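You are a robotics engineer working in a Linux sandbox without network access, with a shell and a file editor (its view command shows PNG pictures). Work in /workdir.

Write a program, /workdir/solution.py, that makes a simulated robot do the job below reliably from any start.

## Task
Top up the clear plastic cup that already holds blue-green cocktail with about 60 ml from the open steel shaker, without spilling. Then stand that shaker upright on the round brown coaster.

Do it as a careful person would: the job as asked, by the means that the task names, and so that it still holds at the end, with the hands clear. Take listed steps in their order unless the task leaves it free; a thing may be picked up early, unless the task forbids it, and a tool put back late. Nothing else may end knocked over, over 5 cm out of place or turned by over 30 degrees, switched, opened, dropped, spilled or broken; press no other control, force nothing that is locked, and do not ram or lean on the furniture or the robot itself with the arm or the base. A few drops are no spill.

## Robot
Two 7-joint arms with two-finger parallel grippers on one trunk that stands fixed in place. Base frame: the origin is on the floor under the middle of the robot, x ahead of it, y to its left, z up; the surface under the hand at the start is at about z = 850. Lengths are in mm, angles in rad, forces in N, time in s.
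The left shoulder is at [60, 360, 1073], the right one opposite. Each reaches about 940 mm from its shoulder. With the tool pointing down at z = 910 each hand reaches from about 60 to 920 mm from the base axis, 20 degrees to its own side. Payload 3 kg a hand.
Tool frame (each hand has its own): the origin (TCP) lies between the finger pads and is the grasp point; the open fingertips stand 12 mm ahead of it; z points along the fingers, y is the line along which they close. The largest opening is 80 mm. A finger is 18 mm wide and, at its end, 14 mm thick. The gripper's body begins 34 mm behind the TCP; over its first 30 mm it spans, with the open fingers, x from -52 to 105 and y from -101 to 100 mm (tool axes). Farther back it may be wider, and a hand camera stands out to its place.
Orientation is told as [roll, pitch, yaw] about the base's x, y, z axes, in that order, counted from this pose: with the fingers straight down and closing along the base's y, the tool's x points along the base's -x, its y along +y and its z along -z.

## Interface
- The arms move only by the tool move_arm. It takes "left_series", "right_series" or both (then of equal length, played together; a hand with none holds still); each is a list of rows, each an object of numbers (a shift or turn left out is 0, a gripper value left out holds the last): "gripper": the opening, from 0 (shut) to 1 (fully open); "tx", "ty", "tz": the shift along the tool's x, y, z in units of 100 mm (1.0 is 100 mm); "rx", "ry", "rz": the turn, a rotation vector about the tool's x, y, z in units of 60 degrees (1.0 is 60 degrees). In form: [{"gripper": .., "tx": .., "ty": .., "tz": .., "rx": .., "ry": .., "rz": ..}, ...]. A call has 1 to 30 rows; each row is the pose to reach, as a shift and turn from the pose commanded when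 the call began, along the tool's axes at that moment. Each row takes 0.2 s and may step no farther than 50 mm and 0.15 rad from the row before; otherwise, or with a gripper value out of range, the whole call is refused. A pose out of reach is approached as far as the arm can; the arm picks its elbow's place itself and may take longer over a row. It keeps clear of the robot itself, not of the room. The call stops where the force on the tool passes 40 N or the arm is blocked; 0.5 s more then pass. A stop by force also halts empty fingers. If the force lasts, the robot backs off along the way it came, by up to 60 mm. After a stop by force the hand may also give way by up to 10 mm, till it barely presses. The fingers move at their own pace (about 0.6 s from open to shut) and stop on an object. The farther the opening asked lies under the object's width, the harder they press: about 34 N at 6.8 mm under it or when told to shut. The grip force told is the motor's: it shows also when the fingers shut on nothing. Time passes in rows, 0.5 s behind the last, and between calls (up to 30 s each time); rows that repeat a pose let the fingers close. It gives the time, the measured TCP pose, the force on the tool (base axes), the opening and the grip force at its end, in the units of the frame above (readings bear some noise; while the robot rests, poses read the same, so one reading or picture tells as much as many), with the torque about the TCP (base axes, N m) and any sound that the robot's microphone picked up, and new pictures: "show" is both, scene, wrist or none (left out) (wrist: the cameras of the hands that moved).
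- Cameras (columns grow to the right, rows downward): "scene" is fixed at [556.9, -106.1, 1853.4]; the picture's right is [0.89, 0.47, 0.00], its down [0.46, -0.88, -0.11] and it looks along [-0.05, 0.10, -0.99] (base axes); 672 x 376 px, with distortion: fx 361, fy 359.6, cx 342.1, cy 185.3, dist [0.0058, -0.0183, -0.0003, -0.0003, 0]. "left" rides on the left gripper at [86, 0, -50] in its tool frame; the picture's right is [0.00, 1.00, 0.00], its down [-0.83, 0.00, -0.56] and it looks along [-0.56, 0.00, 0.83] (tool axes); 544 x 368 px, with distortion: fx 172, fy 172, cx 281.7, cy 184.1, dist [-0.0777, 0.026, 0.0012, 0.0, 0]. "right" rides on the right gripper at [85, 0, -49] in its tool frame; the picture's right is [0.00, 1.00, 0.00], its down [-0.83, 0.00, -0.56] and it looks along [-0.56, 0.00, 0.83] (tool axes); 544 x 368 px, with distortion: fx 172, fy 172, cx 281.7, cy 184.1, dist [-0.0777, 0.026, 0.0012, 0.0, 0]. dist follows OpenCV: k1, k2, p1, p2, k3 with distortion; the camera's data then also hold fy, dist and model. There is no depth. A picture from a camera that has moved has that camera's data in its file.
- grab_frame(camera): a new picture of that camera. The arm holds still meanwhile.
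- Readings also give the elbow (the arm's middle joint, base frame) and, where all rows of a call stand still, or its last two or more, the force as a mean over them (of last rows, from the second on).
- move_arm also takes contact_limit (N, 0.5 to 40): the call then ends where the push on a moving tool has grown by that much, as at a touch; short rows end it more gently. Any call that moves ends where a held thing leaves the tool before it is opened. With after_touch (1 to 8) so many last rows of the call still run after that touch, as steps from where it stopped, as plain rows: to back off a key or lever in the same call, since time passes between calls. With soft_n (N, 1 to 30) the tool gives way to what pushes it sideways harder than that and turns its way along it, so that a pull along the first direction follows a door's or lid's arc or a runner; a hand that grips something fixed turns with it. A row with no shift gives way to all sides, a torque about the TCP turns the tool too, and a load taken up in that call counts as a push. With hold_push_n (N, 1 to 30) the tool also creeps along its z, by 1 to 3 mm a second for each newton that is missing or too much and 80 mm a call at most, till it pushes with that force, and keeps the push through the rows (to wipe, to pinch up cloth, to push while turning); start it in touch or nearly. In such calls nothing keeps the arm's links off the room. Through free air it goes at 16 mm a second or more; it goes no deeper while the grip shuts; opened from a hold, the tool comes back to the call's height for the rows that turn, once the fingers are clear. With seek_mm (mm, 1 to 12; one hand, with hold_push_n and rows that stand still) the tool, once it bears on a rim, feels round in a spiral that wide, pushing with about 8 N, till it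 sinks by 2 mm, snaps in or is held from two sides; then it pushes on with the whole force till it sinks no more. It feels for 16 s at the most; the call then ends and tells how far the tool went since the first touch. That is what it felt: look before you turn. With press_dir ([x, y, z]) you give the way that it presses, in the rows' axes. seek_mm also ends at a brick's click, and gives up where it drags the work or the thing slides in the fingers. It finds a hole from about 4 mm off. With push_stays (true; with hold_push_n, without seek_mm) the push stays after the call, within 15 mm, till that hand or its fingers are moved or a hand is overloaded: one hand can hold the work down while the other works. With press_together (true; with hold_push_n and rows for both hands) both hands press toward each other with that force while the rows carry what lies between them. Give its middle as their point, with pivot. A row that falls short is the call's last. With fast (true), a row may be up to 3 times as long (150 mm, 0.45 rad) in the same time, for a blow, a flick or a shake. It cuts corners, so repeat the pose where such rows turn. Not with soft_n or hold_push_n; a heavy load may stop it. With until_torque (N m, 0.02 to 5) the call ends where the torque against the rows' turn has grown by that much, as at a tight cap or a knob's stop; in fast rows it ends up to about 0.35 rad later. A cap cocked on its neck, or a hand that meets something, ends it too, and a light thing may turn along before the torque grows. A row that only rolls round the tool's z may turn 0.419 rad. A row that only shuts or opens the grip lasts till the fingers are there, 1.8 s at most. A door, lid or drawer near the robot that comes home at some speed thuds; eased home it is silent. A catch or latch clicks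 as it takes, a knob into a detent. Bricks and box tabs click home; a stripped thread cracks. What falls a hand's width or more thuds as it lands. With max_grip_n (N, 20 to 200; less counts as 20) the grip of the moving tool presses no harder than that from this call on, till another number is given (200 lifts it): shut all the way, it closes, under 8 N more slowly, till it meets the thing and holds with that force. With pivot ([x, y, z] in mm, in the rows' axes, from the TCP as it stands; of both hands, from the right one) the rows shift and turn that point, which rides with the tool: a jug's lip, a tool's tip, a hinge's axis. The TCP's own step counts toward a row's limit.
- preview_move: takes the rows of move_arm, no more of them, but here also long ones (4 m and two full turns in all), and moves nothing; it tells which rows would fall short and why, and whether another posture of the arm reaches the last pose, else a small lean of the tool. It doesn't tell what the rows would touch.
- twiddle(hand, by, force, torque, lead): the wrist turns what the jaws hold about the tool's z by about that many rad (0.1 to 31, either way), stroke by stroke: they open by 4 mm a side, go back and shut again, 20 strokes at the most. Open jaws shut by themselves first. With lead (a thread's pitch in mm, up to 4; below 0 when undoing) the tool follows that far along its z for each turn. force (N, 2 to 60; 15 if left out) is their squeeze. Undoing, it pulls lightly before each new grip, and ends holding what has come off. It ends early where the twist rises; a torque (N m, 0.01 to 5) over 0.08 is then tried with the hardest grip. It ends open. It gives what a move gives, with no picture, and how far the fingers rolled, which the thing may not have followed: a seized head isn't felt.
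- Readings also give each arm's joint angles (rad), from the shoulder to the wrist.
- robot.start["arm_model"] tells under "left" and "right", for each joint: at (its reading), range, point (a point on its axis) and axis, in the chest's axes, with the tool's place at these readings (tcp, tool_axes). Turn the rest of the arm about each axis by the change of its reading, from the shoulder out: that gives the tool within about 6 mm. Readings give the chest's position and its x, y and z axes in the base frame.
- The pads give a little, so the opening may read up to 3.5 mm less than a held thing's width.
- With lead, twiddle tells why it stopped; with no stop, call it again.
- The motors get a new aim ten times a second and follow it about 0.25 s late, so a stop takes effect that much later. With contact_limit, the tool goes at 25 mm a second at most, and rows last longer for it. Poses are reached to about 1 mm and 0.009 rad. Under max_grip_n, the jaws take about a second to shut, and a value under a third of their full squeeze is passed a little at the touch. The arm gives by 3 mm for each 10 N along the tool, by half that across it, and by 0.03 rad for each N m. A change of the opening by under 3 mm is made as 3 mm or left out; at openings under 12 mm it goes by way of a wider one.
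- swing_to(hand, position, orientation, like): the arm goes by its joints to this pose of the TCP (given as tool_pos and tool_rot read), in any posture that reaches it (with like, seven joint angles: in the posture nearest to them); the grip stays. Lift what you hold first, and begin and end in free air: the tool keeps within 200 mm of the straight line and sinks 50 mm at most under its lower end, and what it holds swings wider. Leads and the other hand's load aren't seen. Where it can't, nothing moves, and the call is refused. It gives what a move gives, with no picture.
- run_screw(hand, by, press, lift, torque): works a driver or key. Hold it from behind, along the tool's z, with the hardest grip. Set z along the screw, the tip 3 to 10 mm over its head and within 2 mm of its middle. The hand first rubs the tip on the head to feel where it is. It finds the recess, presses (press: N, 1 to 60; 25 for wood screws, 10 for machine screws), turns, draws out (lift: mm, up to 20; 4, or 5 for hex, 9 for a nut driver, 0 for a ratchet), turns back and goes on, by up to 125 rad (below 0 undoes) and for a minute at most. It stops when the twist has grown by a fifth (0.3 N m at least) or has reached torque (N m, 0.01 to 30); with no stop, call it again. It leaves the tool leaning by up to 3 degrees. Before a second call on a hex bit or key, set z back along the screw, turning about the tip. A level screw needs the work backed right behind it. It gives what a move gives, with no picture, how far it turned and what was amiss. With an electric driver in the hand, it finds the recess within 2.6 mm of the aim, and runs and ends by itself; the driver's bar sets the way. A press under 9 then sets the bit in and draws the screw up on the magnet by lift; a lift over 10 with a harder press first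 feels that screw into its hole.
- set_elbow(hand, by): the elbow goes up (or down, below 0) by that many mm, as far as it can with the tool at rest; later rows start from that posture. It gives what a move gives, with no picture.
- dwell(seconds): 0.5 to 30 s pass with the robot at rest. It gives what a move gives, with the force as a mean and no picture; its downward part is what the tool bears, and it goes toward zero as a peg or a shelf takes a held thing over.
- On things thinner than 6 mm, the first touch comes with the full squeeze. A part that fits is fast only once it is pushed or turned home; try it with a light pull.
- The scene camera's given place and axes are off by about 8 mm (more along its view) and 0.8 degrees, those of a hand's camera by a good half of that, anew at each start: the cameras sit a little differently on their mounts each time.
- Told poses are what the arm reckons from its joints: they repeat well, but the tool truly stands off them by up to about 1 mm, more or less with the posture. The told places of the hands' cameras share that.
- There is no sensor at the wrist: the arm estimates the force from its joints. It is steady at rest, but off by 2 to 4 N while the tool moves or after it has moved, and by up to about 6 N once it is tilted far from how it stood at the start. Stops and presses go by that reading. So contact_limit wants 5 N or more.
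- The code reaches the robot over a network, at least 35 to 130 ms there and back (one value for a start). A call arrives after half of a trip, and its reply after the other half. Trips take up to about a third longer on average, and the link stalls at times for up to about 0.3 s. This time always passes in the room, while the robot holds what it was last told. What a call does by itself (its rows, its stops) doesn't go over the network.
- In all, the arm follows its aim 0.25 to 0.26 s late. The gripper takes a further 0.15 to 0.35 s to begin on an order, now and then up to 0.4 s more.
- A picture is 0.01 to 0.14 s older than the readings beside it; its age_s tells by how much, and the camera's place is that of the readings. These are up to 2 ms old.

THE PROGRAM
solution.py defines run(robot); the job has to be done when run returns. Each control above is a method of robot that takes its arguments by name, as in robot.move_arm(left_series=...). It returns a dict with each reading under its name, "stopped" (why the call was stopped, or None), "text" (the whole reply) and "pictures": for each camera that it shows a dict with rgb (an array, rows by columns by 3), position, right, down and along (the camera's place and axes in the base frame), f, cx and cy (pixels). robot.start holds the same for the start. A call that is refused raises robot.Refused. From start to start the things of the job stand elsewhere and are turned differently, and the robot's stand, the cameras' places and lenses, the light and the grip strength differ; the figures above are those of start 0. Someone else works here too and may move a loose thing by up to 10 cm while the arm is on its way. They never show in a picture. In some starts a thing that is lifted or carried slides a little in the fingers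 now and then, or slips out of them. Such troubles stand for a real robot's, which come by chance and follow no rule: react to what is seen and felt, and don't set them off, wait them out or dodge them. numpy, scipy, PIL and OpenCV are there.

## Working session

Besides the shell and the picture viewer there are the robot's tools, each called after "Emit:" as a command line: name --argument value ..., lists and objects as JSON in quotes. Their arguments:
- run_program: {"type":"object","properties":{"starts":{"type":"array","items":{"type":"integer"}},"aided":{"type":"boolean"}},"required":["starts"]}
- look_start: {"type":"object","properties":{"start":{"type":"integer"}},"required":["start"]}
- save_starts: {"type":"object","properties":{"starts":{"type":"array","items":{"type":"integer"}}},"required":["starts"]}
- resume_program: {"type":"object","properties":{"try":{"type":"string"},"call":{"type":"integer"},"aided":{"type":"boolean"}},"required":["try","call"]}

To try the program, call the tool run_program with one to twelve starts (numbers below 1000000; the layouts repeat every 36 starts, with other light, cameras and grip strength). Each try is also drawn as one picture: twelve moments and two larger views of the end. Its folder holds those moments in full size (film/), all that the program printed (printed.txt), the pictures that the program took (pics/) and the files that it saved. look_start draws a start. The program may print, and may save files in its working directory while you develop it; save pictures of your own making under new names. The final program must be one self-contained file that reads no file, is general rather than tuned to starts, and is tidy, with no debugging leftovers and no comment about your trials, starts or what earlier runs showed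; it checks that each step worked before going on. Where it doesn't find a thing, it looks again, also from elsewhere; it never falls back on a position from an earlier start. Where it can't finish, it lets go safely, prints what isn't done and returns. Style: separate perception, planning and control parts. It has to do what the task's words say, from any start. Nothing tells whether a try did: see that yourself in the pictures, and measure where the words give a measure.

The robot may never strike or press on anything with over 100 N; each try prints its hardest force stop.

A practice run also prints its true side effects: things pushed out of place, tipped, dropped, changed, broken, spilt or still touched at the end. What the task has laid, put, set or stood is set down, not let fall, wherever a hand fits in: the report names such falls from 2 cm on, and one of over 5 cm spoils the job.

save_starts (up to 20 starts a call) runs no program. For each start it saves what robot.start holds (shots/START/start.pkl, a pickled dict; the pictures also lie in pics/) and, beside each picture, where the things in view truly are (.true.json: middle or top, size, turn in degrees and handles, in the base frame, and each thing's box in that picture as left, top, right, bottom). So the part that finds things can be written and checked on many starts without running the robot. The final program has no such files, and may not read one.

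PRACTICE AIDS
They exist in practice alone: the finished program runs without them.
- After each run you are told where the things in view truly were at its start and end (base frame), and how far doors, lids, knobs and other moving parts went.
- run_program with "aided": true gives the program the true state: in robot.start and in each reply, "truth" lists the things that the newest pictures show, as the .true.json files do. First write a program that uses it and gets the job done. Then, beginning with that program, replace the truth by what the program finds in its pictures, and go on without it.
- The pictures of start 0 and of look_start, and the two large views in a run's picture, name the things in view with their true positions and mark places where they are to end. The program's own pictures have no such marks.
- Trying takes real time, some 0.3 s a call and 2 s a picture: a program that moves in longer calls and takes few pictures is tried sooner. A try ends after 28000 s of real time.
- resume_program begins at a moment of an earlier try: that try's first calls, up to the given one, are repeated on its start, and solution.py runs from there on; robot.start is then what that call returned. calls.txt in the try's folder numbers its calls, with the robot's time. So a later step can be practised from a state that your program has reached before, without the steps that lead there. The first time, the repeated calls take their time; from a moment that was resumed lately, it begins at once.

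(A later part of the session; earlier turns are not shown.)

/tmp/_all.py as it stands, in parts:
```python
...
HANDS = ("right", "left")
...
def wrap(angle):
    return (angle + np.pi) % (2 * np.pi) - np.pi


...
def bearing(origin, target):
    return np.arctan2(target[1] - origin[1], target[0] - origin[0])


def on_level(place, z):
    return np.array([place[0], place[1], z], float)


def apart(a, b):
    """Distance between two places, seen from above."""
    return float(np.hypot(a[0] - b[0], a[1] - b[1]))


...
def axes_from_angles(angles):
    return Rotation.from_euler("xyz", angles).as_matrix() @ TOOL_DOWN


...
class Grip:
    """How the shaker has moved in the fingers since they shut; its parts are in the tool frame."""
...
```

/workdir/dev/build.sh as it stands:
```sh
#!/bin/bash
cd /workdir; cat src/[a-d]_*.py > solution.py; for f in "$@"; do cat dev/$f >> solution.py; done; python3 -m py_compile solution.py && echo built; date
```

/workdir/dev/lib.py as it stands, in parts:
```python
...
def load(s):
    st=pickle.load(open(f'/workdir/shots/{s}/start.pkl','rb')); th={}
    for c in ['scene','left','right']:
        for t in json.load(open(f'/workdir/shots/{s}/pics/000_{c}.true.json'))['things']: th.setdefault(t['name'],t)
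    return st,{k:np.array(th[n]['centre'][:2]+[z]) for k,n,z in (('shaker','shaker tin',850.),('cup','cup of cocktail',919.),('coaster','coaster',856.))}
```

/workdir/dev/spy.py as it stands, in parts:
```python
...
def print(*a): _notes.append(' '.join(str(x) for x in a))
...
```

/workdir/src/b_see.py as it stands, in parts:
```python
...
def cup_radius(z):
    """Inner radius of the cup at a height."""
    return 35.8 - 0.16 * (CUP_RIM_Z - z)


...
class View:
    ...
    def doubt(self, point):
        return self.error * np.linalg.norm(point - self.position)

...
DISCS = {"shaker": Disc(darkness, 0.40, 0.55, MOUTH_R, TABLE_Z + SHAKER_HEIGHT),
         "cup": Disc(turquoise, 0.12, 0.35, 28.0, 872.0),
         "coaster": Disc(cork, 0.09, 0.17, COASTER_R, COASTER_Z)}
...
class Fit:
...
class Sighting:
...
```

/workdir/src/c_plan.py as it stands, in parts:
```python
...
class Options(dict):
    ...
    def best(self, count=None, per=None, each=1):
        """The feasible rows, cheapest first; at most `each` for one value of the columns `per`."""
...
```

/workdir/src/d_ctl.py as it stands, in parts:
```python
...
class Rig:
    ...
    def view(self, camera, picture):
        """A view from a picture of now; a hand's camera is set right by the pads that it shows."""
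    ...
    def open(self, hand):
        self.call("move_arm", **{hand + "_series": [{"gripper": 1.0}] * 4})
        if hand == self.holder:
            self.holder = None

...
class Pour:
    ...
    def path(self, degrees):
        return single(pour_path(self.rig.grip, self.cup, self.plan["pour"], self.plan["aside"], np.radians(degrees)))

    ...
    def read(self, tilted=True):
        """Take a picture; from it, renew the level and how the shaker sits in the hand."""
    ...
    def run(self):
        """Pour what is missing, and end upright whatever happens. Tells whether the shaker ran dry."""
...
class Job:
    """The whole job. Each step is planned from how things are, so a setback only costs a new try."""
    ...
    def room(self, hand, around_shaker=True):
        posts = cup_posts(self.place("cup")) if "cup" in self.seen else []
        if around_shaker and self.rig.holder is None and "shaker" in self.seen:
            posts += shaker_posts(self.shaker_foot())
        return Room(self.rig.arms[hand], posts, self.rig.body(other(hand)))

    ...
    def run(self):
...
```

```bash
cd /workdir && cat src/d_ctl.py
```

```text
# ======================================================================================
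# Control
# ======================================================================================

OPEN_GAP = 79.3
GRASPED_GAP = (72.5, 78.0)  # the fingers' opening right after a good grasp
LOST_GAP = 66.0
GAP_PER_MM = 0.125  # the opening grows by this as the tapered shaker slides down
NEAR_ENOUGH_ML = 6.0
ON_COASTER = 13.0  # within this of the middle, the whole foot stands on the coaster
MAX_STEPS = 24


class Rig:
    """The robot: its latest readings, its moves, its pictures and what it holds."""

    def __init__(self, robot):
        self.robot = robot
        self.state = dict(robot.start)
        self.arms = {hand: Arm(robot.start, hand) for hand in HANDS}
        self.holder, self.grip, self.grasped_gap = None, Grip(), 0.0
        self.shifts = {hand: [] for hand in HANDS}
        self.mounts = {}
        for hand in HANDS:
            self.view(hand, robot.start["pictures"][hand])

    def call(self, control, **arguments):
        try:
            reply = getattr(self.robot, control)(**arguments)
        except self.robot.Refused as refusal:
            raise Trouble(f"{control} was refused ({refusal})") from None
        self.state.update(reply)
        return reply

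    # ---- Readings and pictures ----

    def pose(self, hand):
        return np.array(self.state[hand + "_tool_pos"], float), axes_from_angles(self.state[hand + "_tool_rot"])

    def joints(self, hand):
        return np.array(self.state[hand + "_joint angles"], float)

    def gap(self, hand):
        return self.state[hand + "_finger_gap"]

    def is_at(self, hand, tcp, tool):
        at, now = self.pose(hand)
        return np.linalg.norm(at - tcp) < 8.0 and np.linalg.norm(rotvec_of(now.T @ tool)) < 0.06

    def body(self, hand):
        return self.arms[hand].body(self.joints(hand), self.grip if hand == self.holder else None)

    def holding(self, hand, grip):
        """The hand's present state, as the one option to plan on from."""
        tcp, tool = self.pose(hand)
        return holding_options(self.joints(hand), tcp + tool @ grip.stand, np.arctan2(tool[1, 2], tool[0, 2]))

    def held_outline(self):
        tcp, tool = self.pose(self.holder)
        return tcp + self.grip.outline() @ tool.T

    def view(self, camera, picture):
        """A view from a picture of now; a hand's camera is set right by the pads that it shows."""
        bodies = [self.arms[hand].body(self.joints(hand)) for hand in HANDS]
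        blockers = tuple(np.concatenate(part) for part in zip(*bodies))
        if camera == "scene":
            return View(picture, 0.0, blockers)
        tcp, tool = self.pose(camera)
        shifts = self.shifts[camera]
        if self.gap(camera) > OPEN_GAP and len(shifts) < 5:
            shift = camera_shift(picture, tcp, tool)
            shifts += [] if shift is None else [shift]
        view = View(picture, tool @ np.median(shifts or [np.zeros(3)], axis=0), blockers, 0.02)
        self.mounts[camera] = ((view.position - tcp) @ tool, view.axes @ tool)
        return view

    def look(self, camera):
        return self.view(camera, self.call("grab_frame", camera=camera)["pictures"][camera])

    # ---- Moves ----

    def send(self, hand, tcp, tool, **limits):
        """Play poses as the rows of one call. Tells what went amiss, if anything."""
        at, now = self.pose(hand)
        steps = np.hstack([(tcp - at) @ now / 100, rotvec_of(now.T @ tool) / (np.pi / 3)])
        rows = [dict(zip(("tx", "ty", "tz", "rx", "ry", "rz"), map(float, step))) for step in steps]
        stopped = self.call("move_arm", **{hand + "_series": rows}, **limits)["stopped"]
        return self.feel_slip() or stopped or (None if self.is_at(hand, tcp[-1], tool[-1]) else "the arm fell short")

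    def play(self, hand, path, speed, spin, **limits):
        """Go through the poses of a path, at up to speed (mm/s) and spin (rad/s). Tells what went amiss."""
        tcp, tool = timed_poses(self.pose(hand), path, speed * ROW_SECONDS, spin * ROW_SECONDS)
        for first in range(0, len(tcp), 30):
            amiss = self.send(hand, tcp[first:first + 30], tool[first:first + 30], **limits)
            if amiss:
                return amiss
        return None

    def move(self, hand, path, speed=150.0, spin=0.5):
        amiss = self.play(hand, path, speed, spin)
        if amiss:
            raise Trouble(f"{amiss} ({hand} hand)")

    def swing(self, hand, joints):
        tcp, tool = single(self.arms[hand].forward(joints[None]))
        stopped = self.call("swing_to", hand=hand, position=tcp.tolist(), like=joints.tolist(),
                            orientation=angles_from_axes(tool).tolist())["stopped"]
        if stopped or not self.is_at(hand, tcp, tool):
            raise Trouble(f"the {hand} arm did not finish its swing")

    # ---- Fingers ----

    def grasp(self, hand):
        self.call("move_arm", **{hand + "_series": [{"gripper": 0.0}] * 3})
        if not GRASPED_GAP[0] < self.gap(hand) < GRASPED_GAP[1]:
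            raise Trouble("the fingers did not get a good hold of the shaker")
        self.holder, self.grip, self.grasped_gap = hand, Grip(), self.gap(hand)

    def open(self, hand):
        self.call("move_arm", **{hand + "_series": [{"gripper": 1.0}] * 4})
        if hand == self.holder:
            self.holder = None

    def feel_slip(self):
        """Tell from the fingers' opening whether the shaker has slid down or is gone."""
        if self.holder is None:
            return None
        gap = self.gap(self.holder)
        if gap < LOST_GAP:
            self.holder = None
            return "the shaker slipped out of the fingers"
        rise = (self.grasped_gap - gap) / GAP_PER_MM
        if rise < min(self.grip.rise, 0.0) - 8.0:
            self.grip = replace(self.grip, rise=rise)
            return "the shaker slid down in the fingers"
        return None


@dataclass
class Drink:
    """The level in the cup: as it was found, and now."""

    first: float
    level: float

    @property
    def added(self):
        return cup_volume(self.first, self.level)


class Pour:
    """One visit to the cup: one hand tilts the shaker, the other's camera follows it and the level."""

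    def __init__(self, rig, plan, cup, drink):
        self.rig, self.hand, self.plan, self.cup, self.drink = rig, rig.holder, plan, cup, drink

    def path(self, degrees):
        return single(pour_path(self.rig.grip, self.cup, self.plan["pour"], self.plan["aside"], np.radians(degrees)))

    def path_to(self, degrees):
        now = np.degrees(np.arccos(min(1.0, self.rig.pose(self.hand)[1][2] @ UP_IN_HAND)))
        return self.path(np.linspace(now, degrees, 2 + int(abs(degrees - now) / 8))[1:])

    def read(self, tilted=True):
        """Take a picture; from it, renew the level and how the shaker sits in the hand."""
        rig = self.rig
        view = rig.look(other(self.hand))
        if tilted:
            fit = fit_grip(view, *rig.pose(self.hand), rig.grip)
            if fit.share > 0.3 and np.linalg.norm(Grip(*fit.values).rim - rig.grip.rim) > 2.0:
                rig.grip = Grip(*fit.values)
        fit = fit_drink(view, on_level(self.cup, self.drink.level), (0.01, 0.01, 30.0), (8.0, 4.0, 2.0, 2.0),
                        rig.held_outline() if rig.holder else None)
        if fit.share < 0.12:
            raise Trouble("the level in the cup cannot be read")
        self.drink.level = fit.values[2]

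    def stream(self, tilt, step):
        """Tilt on by steps till enough is on its way. Gives the last tilt, or None if the shaker ran dry."""
        rig, begun, readings = self.rig, self.drink.added, []
        while tilt + step < np.degrees(MAX_TILT):
            tilt += step
            rig.move(self.hand, self.path_to(tilt), speed=80.0, spin=0.3)
            self.read()
            readings.append((rig.state["time"], self.drink.added))
            if self.drink.added < begun + 3.0:
                readings = readings[-1:]
            else:
                step = FLOW_STEP
                rows = rows_still_to_pour(readings)
                if rows is not None:
                    tilts = tilt + 0.25 * np.arange(1, rows + 1)
                    rig.send(self.hand, *self.path(np.r_[tilts, tilt - 5.0, tilt - 10.0, tilt - 14.0]))
                    return tilt
            if not rig.grip.sound:
                raise Trouble("the shaker has shifted too far in the fingers")
        return None

    def run(self):
        """Pour what is missing, and end upright whatever happens. Tells whether the shaker ran dry."""
        tilt, step = 52.0, SEEK_STEP
        try:
            for degrees in (35.0, tilt):
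                self.rig.move(self.hand, self.path_to(degrees), speed=80.0, spin=0.35)
                self.read()
            while tilt is not None and self.drink.added < POUR_ML - NEAR_ENOUGH_ML:
                tilt = self.stream(tilt, step)
                if tilt is not None:
                    self.rig.call("dwell", seconds=0.6)
                    self.read()
                    tilt, step = tilt - 2.0 * FLOW_STEP, FLOW_STEP
        finally:
            for _ in range(3):
                if not self.rig.play(self.hand, self.path_to(0.0), 80.0, 0.4):
                    break
            self.read(tilted=False)
        return tilt is None


class Job:
    """The whole job. Each step is planned from how things are, so a setback only costs a new try."""

    def __init__(self, robot):
        self.rig = Rig(robot)
        self.seen = {}
        self.spots = []
        self.drink = None
        self.dry = self.placed = False
        self.ways_out = {}

    # ---- What is known ----

    def place(self, name):
        return self.seen[name].place

    def shaker_foot(self):
        shaker = self.place("shaker")
        raised = "coaster" in self.seen and apart(shaker, self.place("coaster")) < COASTER_R
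        return on_level(shaker, COASTER_Z if raised else TABLE_Z)

    def poured(self):
        return self.dry or (self.drink is not None and self.drink.added >= POUR_ML - NEAR_ENOUGH_ML)

    def room(self, hand, around_shaker=True):
        posts = cup_posts(self.place("cup")) if "cup" in self.seen else []
        if around_shaker and self.rig.holder is None and "shaker" in self.seen:
            posts += shaker_posts(self.shaker_foot())
        return Room(self.rig.arms[hand], posts, self.rig.body(other(hand)))

    # ---- Looking ----

    def locate(self, name, views):
        """Tell whether the views show a thing. An earlier, closer sighting is kept if they agree with it."""
        known, shaker = self.seen.get(name), None
        if name == "coaster" and known:
            shaker = self.rig.held_outline() if self.rig.holder else (
                shaker_outline(self.shaker_foot()) if "shaker" in self.seen else None)
        found = find_disc(views, DISCS[name], known and known.place, shaker)
        if found and (not known or found.doubt < 1.5 * known.doubt or apart(found.place, known.place) > found.doubt):
            self.seen[name] = found
        return found is not None

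    def watch(self, hand, lookout):
        self.rig.swing(hand, lookout.entry)
        self.ways_out[hand] = lookout.above
        self.rig.move(hand, lookout.post)
        return self.rig.look(hand)

    def look_at(self, hand, target, radius, ranges, dips):
        """A view of a place from a free hand, which stays there; None if the hand has no way there."""
        rig = self.rig
        self.park(hand)
        centres, radii = rig.body(other(hand))
        if rig.holder or "shaker" in self.seen:
            wall = rig.held_outline() if rig.holder else shaker_outline(self.shaker_foot())
            centres, radii = np.vstack([centres, wall.reshape(4, -1, 3).mean(axis=1)]), np.r_[radii, [38.0] * 4]
        subject = Subject(target, circle(target, radius, 12), bearing(target, rig.arms[hand].shoulder), ranges, dips)
        lookout = plan_lookout(self.room(hand), rig.mounts[hand], subject, (centres, radii))
        return lookout and self.watch(hand, lookout)

    def survey(self):
        """Find the three things, from more places if the first pictures do not show them all."""
        rig = self.rig
        views = [rig.look(camera) for camera in ("scene",) + HANDS]
        self.spots = plain_spots(views)
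        missing = [name for name in DISCS if not self.locate(name, views)]
        for target in SEARCH_PLACES:
            if not missing and all(rig.shifts.values()):
                break
            hand = "right" if target[1] < 0 else "left"
            view = self.look_at(hand, on_level(target, TABLE_Z), 100.0, (450.0, 520.0), (60, 70))
            views = [rig.look("scene")] + ([view] if view else [])
            missing = [name for name in missing if not self.locate(name, views)]
            self.park(hand)
        if missing:
            raise Trouble("not found: " + ", ".join(missing))
        if self.drink is None:
            self.inspect_cup()

    def inspect_cup(self):
        """Look into the cup from above, for its exact place and the level of the drink."""
        cup = self.place("cup")
        for hand in sorted(HANDS, key=lambda hand: apart(cup, self.rig.arms[hand].shoulder)):
            view = self.look_at(hand, cup, 30.0, (260.0, 320.0), (72, 80))
            self.park(hand)
            if view and self.locate("cup", [view]):
                fit = fit_drink(view, self.place("cup"), (30.0, 30.0, 5.0), (5.0, 3.0, 2.0, 2.0))
                if fit.share > 0.3:
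                    self.seen["cup"] = Sighting(fit.values, view.doubt(fit.values))
                    self.drink = Drink(fit.values[2], fit.values[2])
                    return
        raise Trouble("no clear look into the cup")

    # ---- Free hands ----

    def let_go(self, hand):
        """Open the fingers, and note the way back out from round the shaker."""
        self.rig.open(hand)
        now = self.rig.holding(hand, Grip())
        self.ways_out[hand] = single(approach_path(now["foot"][0], now["azimuth"], WAY_OUT))

    def draw_back(self, hand):
        if hand in self.ways_out:
            self.rig.move(hand, self.ways_out.pop(hand), speed=100.0)

    def park(self, hand):
        """Bring a free hand to rest, beside the work."""
        rig, rest = self.rig, self.rig.arms[hand].rest
        if rig.gap(hand) < OPEN_GAP:
            self.let_go(hand)
        self.draw_back(hand)
        if rig.is_at(hand, PARK[hand], TOOL_DOWN):
            return
        for _ in range(4):
            if np.isfinite(self.room(hand).swing_cost(rig.joints(hand), rest[None])[0]):
                break
            tcp, tool = rig.pose(hand)
            rig.play(hand, (tcp + 60.0 * unit(UP + 0.7 * unit(PARK[hand] - tcp)), tool), 150.0, 0.5)
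        rig.swing(hand, rest)

    # ---- Taking the shaker ----

    def plan_course(self, foot):
        return plan_course(self.rig.arms, foot, self.place("cup"), self.place("coaster"), not self.poured())

    def sight_shaker(self, view):
        """Tell whether a close view shows the shaker standing upright, and note just where."""
        if not self.locate("shaker", [view]):
            return False
        mouth = self.shaker_foot() + SHAKER_HEIGHT * UP
        fit = fit_disc(view, DISCS["shaker"], mouth, 8.0, z_spread=5.0)
        self.seen["shaker"] = Sighting(fit.values, view.doubt(mouth))
        return fit.share > 0.5 and abs(fit.values[2] - mouth[2]) < 10.0

    def take(self):
        rig, foot = self.rig, self.shaker_foot()
        course = self.plan_course(foot)
        if course is None:
            raise Trouble("neither hand can get at the shaker")
        hand, azimuth = course.hand, course.plan["grasp"]

        def way(*stations):
            return single(approach_path(foot, azimuth, stations))

        rig.swing(hand, course.plan["entry"][0])
        for station, leeway in ((FAR_LOOK, 35.0), (NEAR_LOOK, 10.0)):
            self.ways_out[hand] = way(FAR_LOOK)
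            rig.move(hand, way(station))
            if not self.sight_shaker(rig.look(hand)) or apart(self.place("shaker"), foot) > leeway:
                raise Trouble("the shaker does not stand where it was seen")
            foot = self.shaker_foot()
            rest_of_way = approach_path(foot, azimuth, WAY_IN[WAY_IN.index(station) + 1:])
            if not np.isfinite(self.room(hand, False).follow(rig.joints(hand)[None], rest_of_way, leeway=3.0)[1][0]):
                raise Trouble("the way to the shaker is not clear")
        self.ways_out[hand] = way(*WAY_OUT)
        rig.move(hand, way(LINED_UP), speed=80.0)
        rig.move(hand, way((0.0, 0.0)), speed=25.0)
        rig.grasp(hand)
        del self.ways_out[hand]
        self.spots.insert(0, foot)

    # ---- With the shaker in hand ----

    def holding(self):
        return self.rig.holding(self.rig.holder, self.rig.grip)

    def carry(self, goal, azimuth, height):
        """Carry the shaker upright, feeling for a slip every so often, and more often near other things."""
        rig, now = self.rig, self.holding()
        steps = 2 + int(max(apart(now["foot"][0], goal) / 40.0, abs(wrap(azimuth - now["azimuth"])[0]) / 0.2))
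        tcp, tool = single(carry_path(rig.grip, now["foot"], now["azimuth"], goal[None], azimuth, height, steps))
        first = 0
        for last, at in enumerate(tcp):
            near = min(apart(at, self.place("cup")), apart(at, self.place("coaster"))) < 130.0
            if last in (0, len(tcp) - 1) or apart(at, tcp[max(0, first - 1)]) > (30.0 if near else 100.0):
                rig.move(rig.holder, (tcp[first:last + 1], tool[first:last + 1]), speed=100.0, spin=0.45)
                first = last + 1

    def pour(self):
        rig, hand = self.rig, self.rig.holder
        watcher = other(hand)
        self.locate("cup", [rig.look("scene")])
        cup = on_level(self.place("cup"), self.drink.level)
        choice = rig.grip.sound and plan_watched_pour(self.room(hand), rig.arms[watcher], rig.mounts[watcher],
                                                      self.holding(), rig.grip, cup, self.place("coaster"))
        if not choice:
            return self.put_aside()
        plan, lookout = choice
        self.carry(pour_start(rig.grip, cup, plan["pour"], plan["aside"])[0], plan["pour"], plan["to_cup"])
        view = self.watch(watcher, lookout)
        reach = 4.0 + 0.7 * self.seen["cup"].doubt
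        fit = fit_drink(view, cup, (30.0, 30.0, 0.01), (reach, reach / 2, 3.0, 2.0, 2.0))
        if fit.share < 0.2 or apart(fit.values, cup) > 25.0:
            self.locate("cup", [view])
            raise Trouble("the cup is not where it was seen")
        self.seen["cup"] = Sighting(fit.values, view.doubt(cup))
        self.dry = Pour(rig, plan, fit.values, self.drink).run()

    def plan_placing(self, spot):
        """The best way to stand the held shaker on a spot, or None."""
        options = plan_placings(self.room(self.rig.holder), self.holding(), self.rig.grip, spot)
        return options.rows([0]) if len(options) else None

    def set_down(self, spot, azimuth):
        """Lower the shaker till it stands, let go and draw back."""
        rig, hand = self.rig, self.rig.holder
        rig.move(hand, rig.grip.upright_pose(spot + 12.0 * UP, azimuth), speed=40.0)
        tcp, tool = rig.grip.upright_pose(spot, azimuth)
        for _ in range(3):
            rig.play(hand, (on_level(tcp, spot[2] + GRASP_HEIGHT - 6.0), tool), 8.0, 0.1, contact_limit=8.0)
            if rig.holder is None or self.holding()["foot"][0, 2] < spot[2] + 3.0:
                break
        rig.open(hand)
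        self.seen["shaker"] = Sighting(spot, 15.0)
        # The open fingers pass the tapered wall only low down.
        self.ways_out[hand] = single(approach_path(spot, azimuth[None], WAY_OUT[1:]))
        rig.move(hand, (on_level(rig.pose(hand)[0], spot[2] + GRASP_HEIGHT), tool), speed=40.0)
        rig.move(hand, (rig.pose(hand)[0] - LINED_UP[0] * heading(azimuth), tool), speed=30.0)
        self.draw_back(hand)

    def put_aside(self):
        """Stand the shaker on a plain spot, if possible one from which a new grasp leads on."""
        here = self.holding()["foot"][0]
        spots = [spot for spot in self.spots if apart(spot, self.place("coaster")) > 110.0]
        spots.sort(key=lambda spot: apart(spot, here) + apart(spot, RELAY_PLACE))
        choices = []
        for spot in spots:
            plan = self.plan_placing(spot)
            if plan:
                course = self.plan_course(spot)
                choices.append((course.left_over if course else np.inf, spot, plan))
                if choices[-1][0] == 0 or len(choices) == 6:
                    break
        if not choices:
            raise Trouble("no free spot to put the shaker down")
        _, spot, plan = min(choices, key=lambda choice: choice[0])
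        self.carry(spot + LOW_CARRY * UP, plan["place"], plan["to_spot"])
        self.set_down(spot, plan["place"][0])

    def put_on_coaster(self):
        rig, hand = self.rig, self.rig.holder
        watcher = other(hand)
        self.locate("coaster", [rig.look("scene"), rig.look(watcher)])
        aim = self.place("coaster")
        plan = self.plan_placing(aim)
        if not plan:
            return self.put_aside()
        self.carry(on_level(aim, TABLE_Z + LOW_CARRY), plan["place"], plan["to_spot"])
        view = self.look_at(watcher, aim, COASTER_R, (300.0, 380.0, 460.0, 560.0), (38, 50))
        view = view or rig.look(watcher)
        if not self.locate("coaster", [view, rig.look("scene")]) or apart(self.place("coaster"), aim) > 35.0:
            raise Trouble("the coaster is not where it was seen")
        self.set_down(self.place("coaster"), plan["place"][0])
        views = [rig.look(hand), rig.look(watcher)]
        if not self.sight_shaker(views[0]) or not self.locate("coaster", views):
            raise Trouble("the shaker is not seen standing on the coaster")
        if apart(self.place("shaker"), self.place("coaster")) > ON_COASTER:
            raise Trouble("the shaker stands off the coaster's middle")
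        self.placed = True

    # ---- The whole ----

    def park_free_hands(self):
        for hand in sorted(HANDS, key=lambda hand: self.rig.gap(hand) < OPEN_GAP):
            if hand != self.rig.holder:
                self.park(hand)

    def advance(self, setbacks):
        self.park_free_hands()
        if self.rig.holder is None:
            self.survey()
            self.take()
        elif setbacks >= 3:
            self.put_aside()
        elif not self.poured():
            self.pour()
        else:
            self.put_on_coaster()

    def wind_up(self):
        """Leave the shaker standing and the hands clear."""
        for step in (self.park_free_hands, self.put_aside, self.put_down_here):
            try:
                if step == self.park_free_hands or self.rig.holder:
                    step()
                    self.park_free_hands()
            except Trouble as trouble:
                print(f"While winding up: {trouble}.")

    def put_down_here(self):
        now = self.holding()
        self.set_down(on_level(now["foot"][0], TABLE_Z), now["azimuth"][0])

    def run(self):
        setbacks = 0
        for _ in range(MAX_STEPS):
            try:
                self.advance(setbacks)
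                setbacks = 0
            except Trouble as trouble:
                print(f"Setback: {trouble}.")
                setbacks += 1
            if self.placed or setbacks > 5:
                break
        self.wind_up()
        added = self.drink.added if self.drink else 0.0
        print(f"Poured about {added:.0f} ml.")
        if abs(added - POUR_ML) > 2 * NEAR_ENOUGH_ML:
            print(f"Not done: the cup did not get the {POUR_ML:.0f} ml asked for.")
        if not self.placed:
            print("Not done: the shaker does not stand on the coaster.")


def run(robot):
    Job(robot).run()
```

```bash
cd /workdir && for f in fake.py lib.py ana.py ev.py spy.py g1.py p2.py; do echo "=== $f"; cat dev/$f; done; ls runs runs/* | head -80; python3 - <<'E'
import json
print(open('/workdir/shots/0/pics/'+sorted(__import__('os').listdir('/workdir/shots/0/pics'))[-1]).read()[:1500])
E
```

```text
=== fake.py
# kinematic stand-in for the robot, to test the planning and the flow offline with given places
from lib import *
class Refused(Exception): pass
class Fake:
    Refused=Refused
    def __init__(s,st):
        s.start=st; s.s=dict(st); s.arms={h:Arm(st,h) for h in HANDS}; s.s['pictures']={}
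    def setq(s,h,q):
        p,R=s.arms[h].forward(q[None])[:2]; s.s[h+'_joint angles']=q; s.s[h+'_tool_pos']=p[0]; s.s[h+'_tool_rot']=angles_from_axes(R[0]); return dict(s.s)
    def swing_to(s,hand,position,orientation,like): return s.setq(hand,np.array(like))
    def grab_frame(s,camera): return dict(s.s,pictures={camera:s.start['pictures'][camera]})
    def move_arm(s,**kw):
        for h in HANDS:
            if h+'_series' in kw:
                q=np.array(s.s[h+'_joint angles'])[None]; p,R=[a[0] for a in s.arms[h].forward(q)[:2]]; prev=np.zeros(6)
                assert len(kw[h+'_series'])<=30
                for r in kw[h+'_series']:
                    v=np.array([r.get(k,0) for k in ('tx','ty','tz','rx','ry','rz')])*np.repeat([100,np.pi/3],3)
                    assert np.linalg.norm(v[:3]-prev[:3])<50 and np.linalg.norm(v[3:]-prev[3:])<.15; prev=v
                    q=s.arms[h].pursue(q,(p+R@v[:3])[None],(R@turn(v[3:]))[None],4)[0]
                    if 'gripper' in r: s.s[h+'_finger_gap']=79.9 if r['gripper'] else 75.
                    s.s['time']+=.2
                s.setq(h,q[0])
        return dict(s.s)
=== lib.py
import json,pickle,glob,sys,time,os
_src=''.join(open(f).read() for f in sorted(glob.glob('/workdir/src/[a-d]_*.py')))
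open('/tmp/_all.py','w').write(_src)
exec(compile(_src,'/tmp/_all.py','exec'))
np.set_printoptions(precision=2,suppress=True,linewidth=170)
def load(s):
    st=pickle.load(open(f'/workdir/shots/{s}/start.pkl','rb')); th={}
    for c in ['scene','left','right']:
        for t in json.load(open(f'/workdir/shots/{s}/pics/000_{c}.true.json'))['things']: th.setdefault(t['name'],t)
    return st,{k:np.array(th[n]['centre'][:2]+[z]) for k,n,z in (('shaker','shaker tin',850.),('cup','cup of cocktail',919.),('coaster','coaster',856.))}
=== ana.py
import sys; sys.path.insert(0,'/workdir/dev')
from lib import *; from mont import mont
def log(r): return pickle.load(open(f'/workdir/runs/{r}/log.pkl','rb'))
def thing(o,name):
    t=o.get('truth')
    if t is None: return None
    def walk(x):
        if isinstance(x,dict):
            if x.get('name')==name: return x
            for v in x.values():
                r=walk(v)
                if r: return r
        elif isinstance(x,(list,tuple)):
            for v in x:
                r=walk(v)
                if r: return r
    return walk(t)
def inhand(r,hand='left',every=False):
    L=log(r); st={}; last=None
    for i,(n,kw,o) in enumerate(L):
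        st.update(o); t=thing(o,'shaker tin')
        if not t: continue
        tcp=np.array(st[hand+'_tool_pos']); R=axes_from_angles(st[hand+'_tool_rot'])
        c=(np.array(t['centre'])-tcp)@R
        if np.linalg.norm(c)<90 and (every or last is None or np.linalg.norm(c-last)>1.2):
            print(i,n,st['time'],'c',c,'gap',st[hand+'_finger_gap'],st[hand+'_finger_force'],'true',t['centre'],{k:v for k,v in t.items() if 'tilt' in k},'tcpz',tcp[2]); last=c
if __name__=='__main__':
    for r in sys.argv[2:]:
        print(r); inhand(r,sys.argv[1])
=== ev.py
import sys; sys.path.insert(0,'/workdir/dev')
from ana import *
def events(r):
    L=log(r); st={}; held=None; lastc=None; last={}
    for i,(n,kw,o) in enumerate(L):
        st.update(o); t=thing(o,'shaker tin')
        h=[h for h in HANDS if st[h+'_finger_gap']<79.3 or st[h+'_finger_force']>10]
        h=h[0] if h else None
        for nm in ('coaster','cup of cocktail','shaker tin'):
            q=thing(o,nm)
            if q and not (nm=='shaker tin' and (h or held)):
                c=np.array(q['centre'])
                if nm in last and np.linalg.norm(c-last[nm])>2.5: print('  MOVED',nm,i,n,st['time'],last[nm],c,q.get('tilt'),'L',st['left_tool_pos'],'R',st['right_tool_pos'])
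            if q: last[nm]=np.array(q['centre'])
        if h and t:
            tcp=np.array(st[h+'_tool_pos']); R=axes_from_angles(st[h+'_tool_rot']); c=(np.array(t['centre'])-tcp)@R
            nom=np.degrees(np.arccos(np.clip((R@Grip().axis)[2],-1,1)))
            if held is None or np.linalg.norm(c-lastc)>2.6 or abs(st[h+'_finger_gap']-lastg)>0.25 or abs(t['tilt']-nom-lastt)>1.6:
                print('  ','GRASP' if held is None else 'slip',h,i,st['time'],'c',c.round(1),'gap',st[h+'_finger_gap'],st[h+'_finger_force'],'tilt',t['tilt'],round(nom),'z',t['centre'][2]); lastc=c; lastg=st[h+'_finger_gap']; lastt=t['tilt']-nom
        held=h if t or not h else held
if __name__=='__main__':
  for r in sys.argv[1:]:
    print(r); events(r)
=== spy.py


import pickle as _pickle, traceback as _tb, builtins as _b
_notes=[]
def print(*a): _notes.append(' '.join(str(x) for x in a))
class _Spy:
    def __init__(s,r): s._r=r; s.start=r.start; s.Refused=r.Refused; s.log=[('start',{},r.start)]; s.n=0
    def __getattr__(s,name):
        f=getattr(s._r,name)
        def g(**kw):
            o=f(**kw); s.n+=1; s.log.append((name,kw,o)); _Spy.now=(s.n,o.get('time'))
            if o.get('stopped') or 'out of reach' in o.get('text','') or 'sound' in o.get('text','') or 'heard' in o.get('text',''):
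                print('##',s.n,name,(o.get('stopped') or '')[:90],[l for l in o['text'].split('\n') if 'reach' in l or 'sound' in l or 'heard' in l])
            return o
        return g
def note(*a): print('  .',getattr(_Spy,'now',''),*a)
_run=run
def run(robot):
    np.set_printoptions(precision=2,suppress=True,linewidth=200)
    spy=_Spy(robot)
    try: _run(spy)
    except Exception: print(_tb.format_exc()[-900:]); _b.print('CRASH')
    finally:
        _pickle.dump(spy.log,open('log.pkl','wb')); open('notes.txt','w').write('\n'.join(_notes)+'\n')
=== g1.py
import sys; sys.path.insert(0,'/workdir/dev')
from ana import *
class R0:
    def __init__(s,st): s.start=st
def replay(r):
    L=log(r); rig=Rig(R0(L[0][2]))
    for i,(n,kw,o) in enumerate(L):
        rig.state.update(o); views={c:rig.view(c,p) for c,p in (o.get('pictures') or {}).items()}
        yield i,n,kw,o,rig,views
if __name__=='__main__':
  for r in sys.argv[1:]:
    g=None; out=[]; ts=[]
    for i,n,kw,o,rig,views in replay(r):
        h=[h for h in HANDS if rig.gap(h)<79.3]
        if not h: continue
        h=h[0]
        if g is None: g=Grip(); g0=rig.gap(h); ns={k:len(v) for k,v in rig.shifts.items()}
        rise=(g0-rig.gap(h))/.125
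        if rise<min(g.rise,0)-5: g=replace(g,rise=rise)
        tcp,tool=rig.pose(h)
        if other(h) in views and (tool@UP_IN_HAND)[2]<.8:
            t0=time.process_time(); f=fit_grip(views[other(h)],tcp,tool,g); ts.append(time.process_time()-t0); g=Grip(*f.values)
            t=thing(o,'shaker tin'); c=(np.array(t['centre'])-tcp)@tool
            out.append(np.r_[i,f.share,f.values[:2],np.degrees(f.values[2]),g.foot+70*g.axis-c,np.degrees(np.arccos((tool@g.axis)[2]))-t['tilt']])
    out=np.array(out); print(r,h,ns,'t',round(np.mean(ts),3),'min share',out[:,1].min().round(2)); print('   ',out[0].round(1),'\n   ',out[-1].round(1),'sd',out[:,5:].std(0).round(1))
=== p2.py
from fake import *
for s in map(int,sys.argv[1:]):
    st,T=load(s); t=time.time(); j=Job(Fake(st)); rig=j.rig
    for h in HANDS: rig.view(h,st['pictures'][h]); j.park(h)
    j.places=dict(T); hand,plan=j.choose_grasp(); t1=time.time()
    rig.swing(hand,plan['entry'][0]); rig.move(hand,single(approach_path(T['shaker'],plan['grasp'],[NEAR_LOOK,LINED_UP,(0,0),(0,30)]))); rig.shut(hand); rig.grips[hand]=Grip.intended()
    r=j.choose_pour(hand)
    if r is None: print(s,hand,'NO POUR'); continue
    p,l=r; eye=l.post[0]+l.post[1]@rig.mounts[other(hand)]-on_level(T['cup'],880)
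    print(s,hand,[int(np.degrees(p[k][0])) for k in ('pour','aside','place') if k in p],f"{p['cost'][0]:.2f} rel {np.degrees(wrap(np.arctan2(eye[1],eye[0])-p['pour'][0]-p['aside'][0])):.0f} d {np.linalg.norm(eye):.0f}",l.post[1][2],l.entry,f'{t1-t:.0f}s {time.time()-t1:.0f}s',flush=True)
runs:
003_start0
004_start0
005_start0
008_start0
008_start1
008_start2
008_start3
008_start4
008_start5
009_start10
009_start12
009_start13
009_start14
009_start15
009_start16
009_start17
009_start18
009_start6
009_start7
009_start8
009_start9

runs/003_start0:
calls.txt
film
film.png
log.pkl
pics
printed.txt
solution.py

runs/004_start0:
calls.txt
film
film.png
log.pkl
pics
printed.txt
solution.py

runs/005_start0:
calls.txt
film
film.png
printed.txt
solution.py

runs/008_start0:
calls.txt
film
film.png
log.pkl
pics
printed.txt
solution.py

runs/008_start1:
calls.txt
film
film.png
log.pkl
pics
printed.txt
solution.py

runs/008_start2:
calls.txt
film
film.png
log.pkl
pics
printed.txt
solution.py

runs/008_start3:
calls.txt
film
film.png
log.pkl
{"time_s": 0.0, "things": [{"name": "shaker tin", "centre": [583.0, -94.0, 920.0], "size": [87.0, 85.0, 140.0], "yaw": 129.0, "tilt": 0, "foot_top_z": [850.0, 990.0], "box": [342, 210, 379, 248]}, {"name": "cup of cocktail", "centre": [656.0, -252.0, 882.0], "size": [76.0, 76.0, 74.0], "yaw": -90.0, "tilt": 0, "foot_top_z": [844.0, 919.0], "box": [340, 282, 372, 315]}, {"name": "coaster", "centre": [548.0, 167.0, 853.0], "size": [100.0, 100.0, 6.0], "yaw": 141.0, "tilt": 0, "foot_top_z": [850.0, 856.0], "box": [372, 121, 408, 156]}, {"name": "fifth lane button", "centre": [408.0, -310.0, 853.0], "handles": [[408.0, -310.0, 855.0]], "moves": "slides", "axis": [0.0, 0.0, -1.0], "now": -0.0, "shut_open": [0.0, 3.0], "box": [256, 262, 272, 278]}, {"name":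 "fifth lane carriage", "centre": [634.0, -258.0, 843.0], "moves": "slides", "axis": [-0.96, -0.28, 0.0], "now": 600.0, "shut_open": [0.0, 674.0], "box": [325, 274, 370, 302]}, {"name": "third lane button", "centre": [388.0, 292.0, 853.0], "handles": [[388.0, 292.0, 855.0]], "moves": "slides", "axis": [0.0, 0.0, -1.0], "now": -0.0, "shut_open": [0.0, 3.0]}, {"name": "fourth lane button", "centre": [384.0, -6.0, 853.0], "handles": [[384.0, -6.0, 855.0]], "moves": "slides", "axis": [0.0, 0.0, -1.0], "now": -0.0, "shut_open": [0.0, 3.0], "box": [301, 159, 317, 175]}]}
```

```bash
cd /workdir && cat > dev/off.py <<'E'
# whole flow offline: kinematic fake robot with stubbed perception
import os; os.environ['OMP_NUM_THREADS']='1'; os.environ['OPENBLAS_NUM_THREADS']='1'
import sys; sys.path.insert(0,'/workdir/dev')
import lib, traceback
from fake import *
class World(Fake):
    def __init__(s,st,T):
        super().__init__(st); s.T=dict(T); s.held=None; s.level=871.5; s.left=160.; s.calls=0; s.pics=0
    def dwell(s,seconds): s.s['time']+=seconds; return dict(s.s)
    def grab_frame(s,camera): s.pics+=1; s.s['time']+=.1; return super().grab_frame(camera)
    def swing_to(s,**kw): s.s['time']+=3; return dict(super().swing_to(**kw),stopped=None)
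    def move_arm(s,**kw):
        s.calls+=1; o=super().move_arm(**kw); s.s['time']+=.6
        for h in HANDS:
            if h+'_series' in kw:
                p=np.array(o[h+'_tool_pos']); R=axes_from_angles(o[h+'_tool_rot'])
                if o[h+'_finger_gap']<79:
                    s.T['shaker']=p+R@Grip().foot
                    tilt=np.degrees(np.arccos(min(1,(R@Grip().axis)[2]))); keep=np.interp(tilt,[66,74,78,82,86],[170,100,57,23,1])
                    if keep<s.left:
                        s.level+=(s.left-keep)*1e3/np.pi/cup_radius(s.level)**2; s.left=keep
        return dict(s.s,stopped=None)
def one(sn,verbose=False):
    st,T=load(sn); w=World(st,T); notes=[]
    names={id(d):n for n,d in DISCS.items()}
    def fd(views,disc,expected=None,shaker=None):
        p=on_level(w.T[names[id(disc)]],disc.z); return Sighting(p,min(v.doubt(p) for v in views))
    lib.find_disc=fd
    lib.fit_disc=lambda view,disc,guess,doubt,shaker=None,z_spread=0: Fit(on_level(w.T[names[id(disc)]],guess[2]),.8)
    lib.fit_drink=lambda view,guess,*a: Fit(on_level(w.T['cup'],w.level),.5)
    lib.fit_grip=lambda view,tcp,tool,g: Fit(np.array(astuple(g)),.8)
    lib.print=lambda *a: notes.append(' '.join(map(str,a)))
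    j=Job(w); spots=ORIG['plain_spots']([j.rig.view(c,st['pictures'][c]) for c in ('scene',)+HANDS]); lib.plain_spots=lambda v: list(spots)
    lib.camera_shift=lambda *a: np.zeros(3)
    for nm in ('take','pour','put_on_coaster','put_aside','inspect_cup','look_at','survey'):
        def wrapf(f,nm):
            def g(*a):
                t=time.process_time()
                try: r=f(*a); return r
                finally: notes.append(f'{nm}{"/"+a[0][0] if nm=="look_at" else ""}{"!" if nm=="look_at" and not locals().get("r") else ""}:{time.process_time()-t:.0f}'+(f'({j.rig.holder})' if nm=='take' else ''))
            return g
        setattr(j,nm,wrapf(getattr(j,nm),nm))
    try: j.run()
    except Exception: notes.append(traceback.format_exc()[-700:])
    lib.camera_shift=ORIG['camera_shift']
    return f"{sn} t={w.s['time']:.0f} calls {w.calls} pics {w.pics} off {apart(w.T['shaker'],T['coaster']):.0f} | "+' '.join(notes)
ORIG={k:getattr(lib,k) for k in ('plain_spots','camera_shift')}
if __name__=='__main__':
    from multiprocessing import Pool
    with Pool(2) as p:
        for r in p.imap(one,list(map(int,sys.argv[1:]))): print(r,flush=True)
E
timeout 550 python3 dev/off.py 0 1 11 31
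```

```text
0 t=107 calls 48 pics 33 off 0 | look_at/r:0 inspect_cup:0 survey:0 take:7(left) pour:2 look_at/r:0 put_on_coaster:1 Poured about 56 ml.
1 t=106 calls 47 pics 33 off 0 | look_at/r:0 inspect_cup:0 survey:0 take:4(left) pour:2 look_at/r:0 put_on_coaster:1 Poured about 56 ml.
11 t=137 calls 60 pics 40 off 0 | look_at/r:0 inspect_cup:0 survey:0 take:1(right) pour:1 put_aside:1 put_on_coaster:1 survey:0 take:1(left) look_at/r:0 put_on_coaster:1 Poured about 56 ml.
31 t=152 calls 71 pics 40 off 0 | look_at/r:0 inspect_cup:0 survey:0 take:1(right) pour:2 put_aside:2 put_on_coaster:2 survey:0 take:2(left) look_at/r:0 put_on_coaster:0 Poured about 56 ml.
```

```bash
cd /workdir && timeout 570 python3 dev/off.py $(seq 2 35) | sed 's/survey:0//; s/inspect_cup:0//'
```

```text
2 t=105 calls 47 pics 33 off 0 | look_at/r:0   take:2(left) pour:1 look_at/r:0 put_on_coaster:1 Poured about 56 ml.
3 t=106 calls 47 pics 33 off 0 | look_at/r:0   take:5(left) pour:1 look_at/r:0 put_on_coaster:1 Poured about 56 ml.
4 t=105 calls 47 pics 33 off 0 | look_at/r:0   take:3(left) pour:1 look_at/r:0 put_on_coaster:1 Poured about 56 ml.
5 t=102 calls 46 pics 33 off 0 | look_at/r:0   take:5(left) pour:1 look_at/r:1 put_on_coaster:1 Poured about 56 ml.
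6 t=112 calls 53 pics 33 off 0 | look_at/r:0   take:1(right) pour:1 look_at/l:0 put_on_coaster:1 Poured about 56 ml.
7 t=112 calls 50 pics 33 off 0 | look_at/r:0   take:4(left) pour:2 look_at/r:0 put_on_coaster:1 Poured about 56 ml.
8 t=110 calls 49 pics 33 off 0 | look_at/r:0   take:2(left) pour:1 look_at/r:0 put_on_coaster:1 Poured about 56 ml.
9 t=106 calls 47 pics 33 off 0 | look_at/r:0   take:2(left) pour:1 look_at/r:0 put_on_coaster:1 Poured about 56 ml.
10 t=110 calls 52 pics 33 off 0 | look_at/r:0   take:5(left) pour:1 look_at/r:1 put_on_coaster:1 Poured about 56 ml.
11 t=137 calls 60 pics 40 off 0 | look_at/r:0   take:1(right) pour:1 put_aside:1 put_on_coaster:1 survey:0 take:1(left) look_at/r:0 put_on_coaster:1 Poured about 56 ml.
12 t=108 calls 48 pics 33 off 0 | look_at/r:0   take:6(left) pour:2 look_at/r:0 put_on_coaster:1 Poured about 56 ml.
13 t=110 calls 50 pics 33 off 0 | look_at/r:0   take:6(left) pour:1 look_at/r:0 put_on_coaster:1 Poured about 56 ml.
14 t=111 calls 51 pics 33 off 0 | look_at/r:0   take:6(left) pour:2 look_at/r:1 put_on_coaster:1 Poured about 56 ml.
15 t=109 calls 48 pics 33 off 0 | look_at/r:0   take:6(left) pour:1 look_at/r:0 put_on_coaster:1 Poured about 56 ml.
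16 t=110 calls 52 pics 33 off 0 | look_at/r:0   take:5(left) pour:1 look_at/r:0 put_on_coaster:0 Poured about 56 ml.
17 t=107 calls 47 pics 33 off 0 | look_at/r:0   take:4(left) pour:2 look_at/r:0 put_on_coaster:0 Poured about 56 ml.
18 t=118 calls 54 pics 33 off 0 | look_at/r:0   take:6(left) pour:1 look_at/r:0 put_on_coaster:1 Poured about 56 ml.
19 t=105 calls 46 pics 33 off 0 | look_at/r:0   take:4(left) pour:1 look_at/r:0 put_on_coaster:1 Poured about 56 ml.
20 t=111 calls 50 pics 33 off 0 | look_at/r:0   take:2(right) pour:1 look_at/l:0 put_on_coaster:0 Poured about 56 ml.
21 t=135 calls 61 pics 39 off 0 | look_at/r:0   take:4(left) put_aside:4 pour:10 survey:0 take:4(left) pour:2 look_at/r:0 put_on_coaster:1 Poured about 56 ml.
22 t=108 calls 49 pics 33 off 0 | look_at/r:0   take:6(left) pour:1 look_at/r:0 put_on_coaster:1 Poured about 56 ml.
23 t=106 calls 47 pics 33 off 0 | look_at/r:0   take:2(left) pour:1 look_at/r:0 put_on_coaster:0 Poured about 56 ml.
24 t=111 calls 52 pics 33 off 0 | look_at/r:0   take:4(left) pour:1 look_at/r:0 put_on_coaster:1 Poured about 56 ml.
25 t=115 calls 54 pics 33 off 0 | look_at/r:0   take:2(right) pour:2 look_at/l:1 put_on_coaster:1 Poured about 56 ml.
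26 t=106 calls 47 pics 33 off 0 | look_at/r:0   take:6(left) pour:1 look_at/r:0 put_on_coaster:1 Poured about 56 ml.
27 t=113 calls 53 pics 33 off 0 | look_at/r:0   take:6(left) pour:1 look_at/r:0 put_on_coaster:1 Poured about 56 ml.
28 t=112 calls 50 pics 33 off 0 | look_at/r:0   take:5(left) pour:1 look_at/r:0 put_on_coaster:1 Poured about 56 ml.
29 t=107 calls 47 pics 33 off 0 | look_at/r:0   take:4(left) pour:1 look_at/r:0 put_on_coaster:1 Poured about 56 ml.
30 t=110 calls 49 pics 33 off 0 | look_at/r:0   take:3(left) pour:1 look_at/r:0 put_on_coaster:1 Poured about 56 ml.
31 t=152 calls 71 pics 40 off 0 | look_at/r:0   take:1(right) pour:2 put_aside:2 put_on_coaster:2 survey:0 take:2(left) look_at/r:0 put_on_coaster:0 Poured about 56 ml.
32 t=110 calls 49 pics 33 off 0 | look_at/r:0   take:5(left) pour:2 look_at/r:0 put_on_coaster:1 Poured about 56 ml.
33 t=111 calls 50 pics 33 off 0 | look_at/r:0   take:6(left) pour:1 look_at/r:0 put_on_coaster:1 Poured about 56 ml.
34 t=107 calls 47 pics 33 off 0 | look_at/r:0   take:4(left) pour:2 look_at/r:0 put_on_coaster:1 Poured about 56 ml.
35 t=118 calls 55 pics 33 off 0 | look_at/r:0   take:2(right) pour:2 look_at/l:0 put_on_coaster:1 Poured about 56 ml.
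```

```bash
cd /workdir && cat > dev/o21.py <<'E'
from off import *
import lib
PL=lib.plan_lookout; PP=lib.plan_pours
def pl(room,mount,subject,blockers):
    r=PL(room,mount,subject,blockers); print('  lookout side',round(np.degrees(wrap(subject.side))),subject.dips,bool(r)); return r
def pp(room,options,grip,cup,sh):
    r=PP(room,options,grip,cup,sh); u=r.best(per=('pour','aside')); print(' pours',room.arm.hand,len(r),'to watcher',round(np.degrees(bearing(cup,sh))),[(round(np.degrees(a)),round(np.degrees(b)),round(c,2)) for a,b,c in zip(u['pour'],u['aside'],u['cost'])][:30]); return r
lib.plan_lookout=pl; lib.plan_pours=pp
print(load(int(sys.argv[1]))[1])
print(one(int(sys.argv[1])))
E
cd dev && python3 o21.py 21
```

```text
{'shaker': array([ 668., -163.,  850.]), 'cup': array([ 706., -302.,  919.]), 'coaster': array([591.,  77., 856.])}
  lookout side -175 (72, 80) True
 pours right 680 to watcher 134 [(-70, -60, np.float64(0.76)), (-70, -45, np.float64(0.82)), (-55, -60, np.float64(0.83)), (-85, -45, np.float64(0.93)), (-25, 45, np.float64(0.93)), (-40, 60, np.float64(0.94)), (-70, -75, np.float64(0.97)), (-25, 60, np.float64(1.01)), (-55, -75, np.float64(1.04)), (-40, -75, np.float64(1.11)), (-25, 75, np.float64(1.23)), (-55, 75, np.float64(1.27)), (-40, 75, np.float64(1.29))]
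 pours left 201 to watcher -175 [(-76, -45, np.float64(0.61)), (-61, -60, np.float64(0.64)), (-16, -60, np.float64(0.85)), (-61, -75, np.float64(0.97)), (-16, -75, np.float64(1.06)), (-1, -75, np.float64(1.12)), (-61, -45, np.float64(1.13)), (-31, -45, np.float64(1.65)), (-31, -60, np.float64(1.81))]
 pours left 8 to watcher -175 [(-76, -45, np.float64(0.5)), (-61, -60, np.float64(0.53)), (-61, -75, np.float64(0.86)), (-61, -45, np.float64(1.15))]
  lookout side -121 (54, 59) False
  lookout side -121 (54, 59) False
  lookout side -136 (54, 59) False
  lookout side -106 (54, 59) False
  lookout side -121 (54, 59) False
  lookout side -121 (54, 59) False
  lookout side -136 (54, 59) False
  lookout side -106 (54, 59) False
 pours right 680 to watcher 134 [(-70, -60, np.float64(0.76)), (-70, -45, np.float64(0.82)), (-55, -60, np.float64(0.83)), (-85, -45, np.float64(0.93)), (-25, 45, np.float64(0.93)), (-40, 60, np.float64(0.94)), (-70, -75, np.float64(0.97)), (-25, 60, np.float64(1.01)), (-55, -75, np.float64(1.04)), (-40, -75, np.float64(1.11)), (-25, 75, np.float64(1.23)), (-55, 75, np.float64(1.27)), (-40, 75, np.float64(1.29))]
 pours left 201 to watcher -175 [(-76, -45, np.float64(0.61)), (-61, -60, np.float64(0.64)), (-16, -60, np.float64(0.85)), (-61, -75, np.float64(0.97)), (-16, -75, np.float64(1.06)), (-1, -75, np.float64(1.12)), (-61, -45, np.float64(1.13)), (-31, -45, np.float64(1.65)), (-31, -60, np.float64(1.81))]
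 pours right 680 to watcher 134 [(-70, -60, np.float64(0.76)), (-70, -45, np.float64(0.82)), (-55, -60, np.float64(0.83)), (-85, -45, np.float64(0.93)), (-25, 45, np.float64(0.93)), (-40, 60, np.float64(0.94)), (-70, -75, np.float64(0.97)), (-25, 60, np.float64(1.01)), (-55, -75, np.float64(1.04)), (-40, -75, np.float64(1.11)), (-25, 75, np.float64(1.23)), (-55, 75, np.float64(1.27)), (-40, 75, np.float64(1.29))]
 pours left 201 to watcher -175 [(-76, -45, np.float64(0.61)), (-61, -60, np.float64(0.64)), (-16, -60, np.float64(0.85)), (-61, -75, np.float64(0.97)), (-16, -75, np.float64(1.06)), (-1, -75, np.float64(1.12)), (-61, -45, np.float64(1.13)), (-31, -45, np.float64(1.65)), (-31, -60, np.float64(1.81))]
 pours left 8 to watcher -175 [(-76, -45, np.float64(0.5)), (-61, -60, np.float64(0.53)), (-61, -75, np.float64(0.86)), (-61, -45, np.float64(1.15))]
  lookout side -121 (54, 59) True
  lookout side -141 (38, 50) True
21 t=135 calls 61 pics 39 off 0 | look_at/r:0 inspect_cup:0 survey:0 take:4(left) put_aside:4 pour:10 survey:0 take:4(left) pour:2 look_at/r:0 put_on_coaster:1 Poured about 56 ml.
```

```bash
cd /workdir && dev/build.sh spy.py
```

```text
built
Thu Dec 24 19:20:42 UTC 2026
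```

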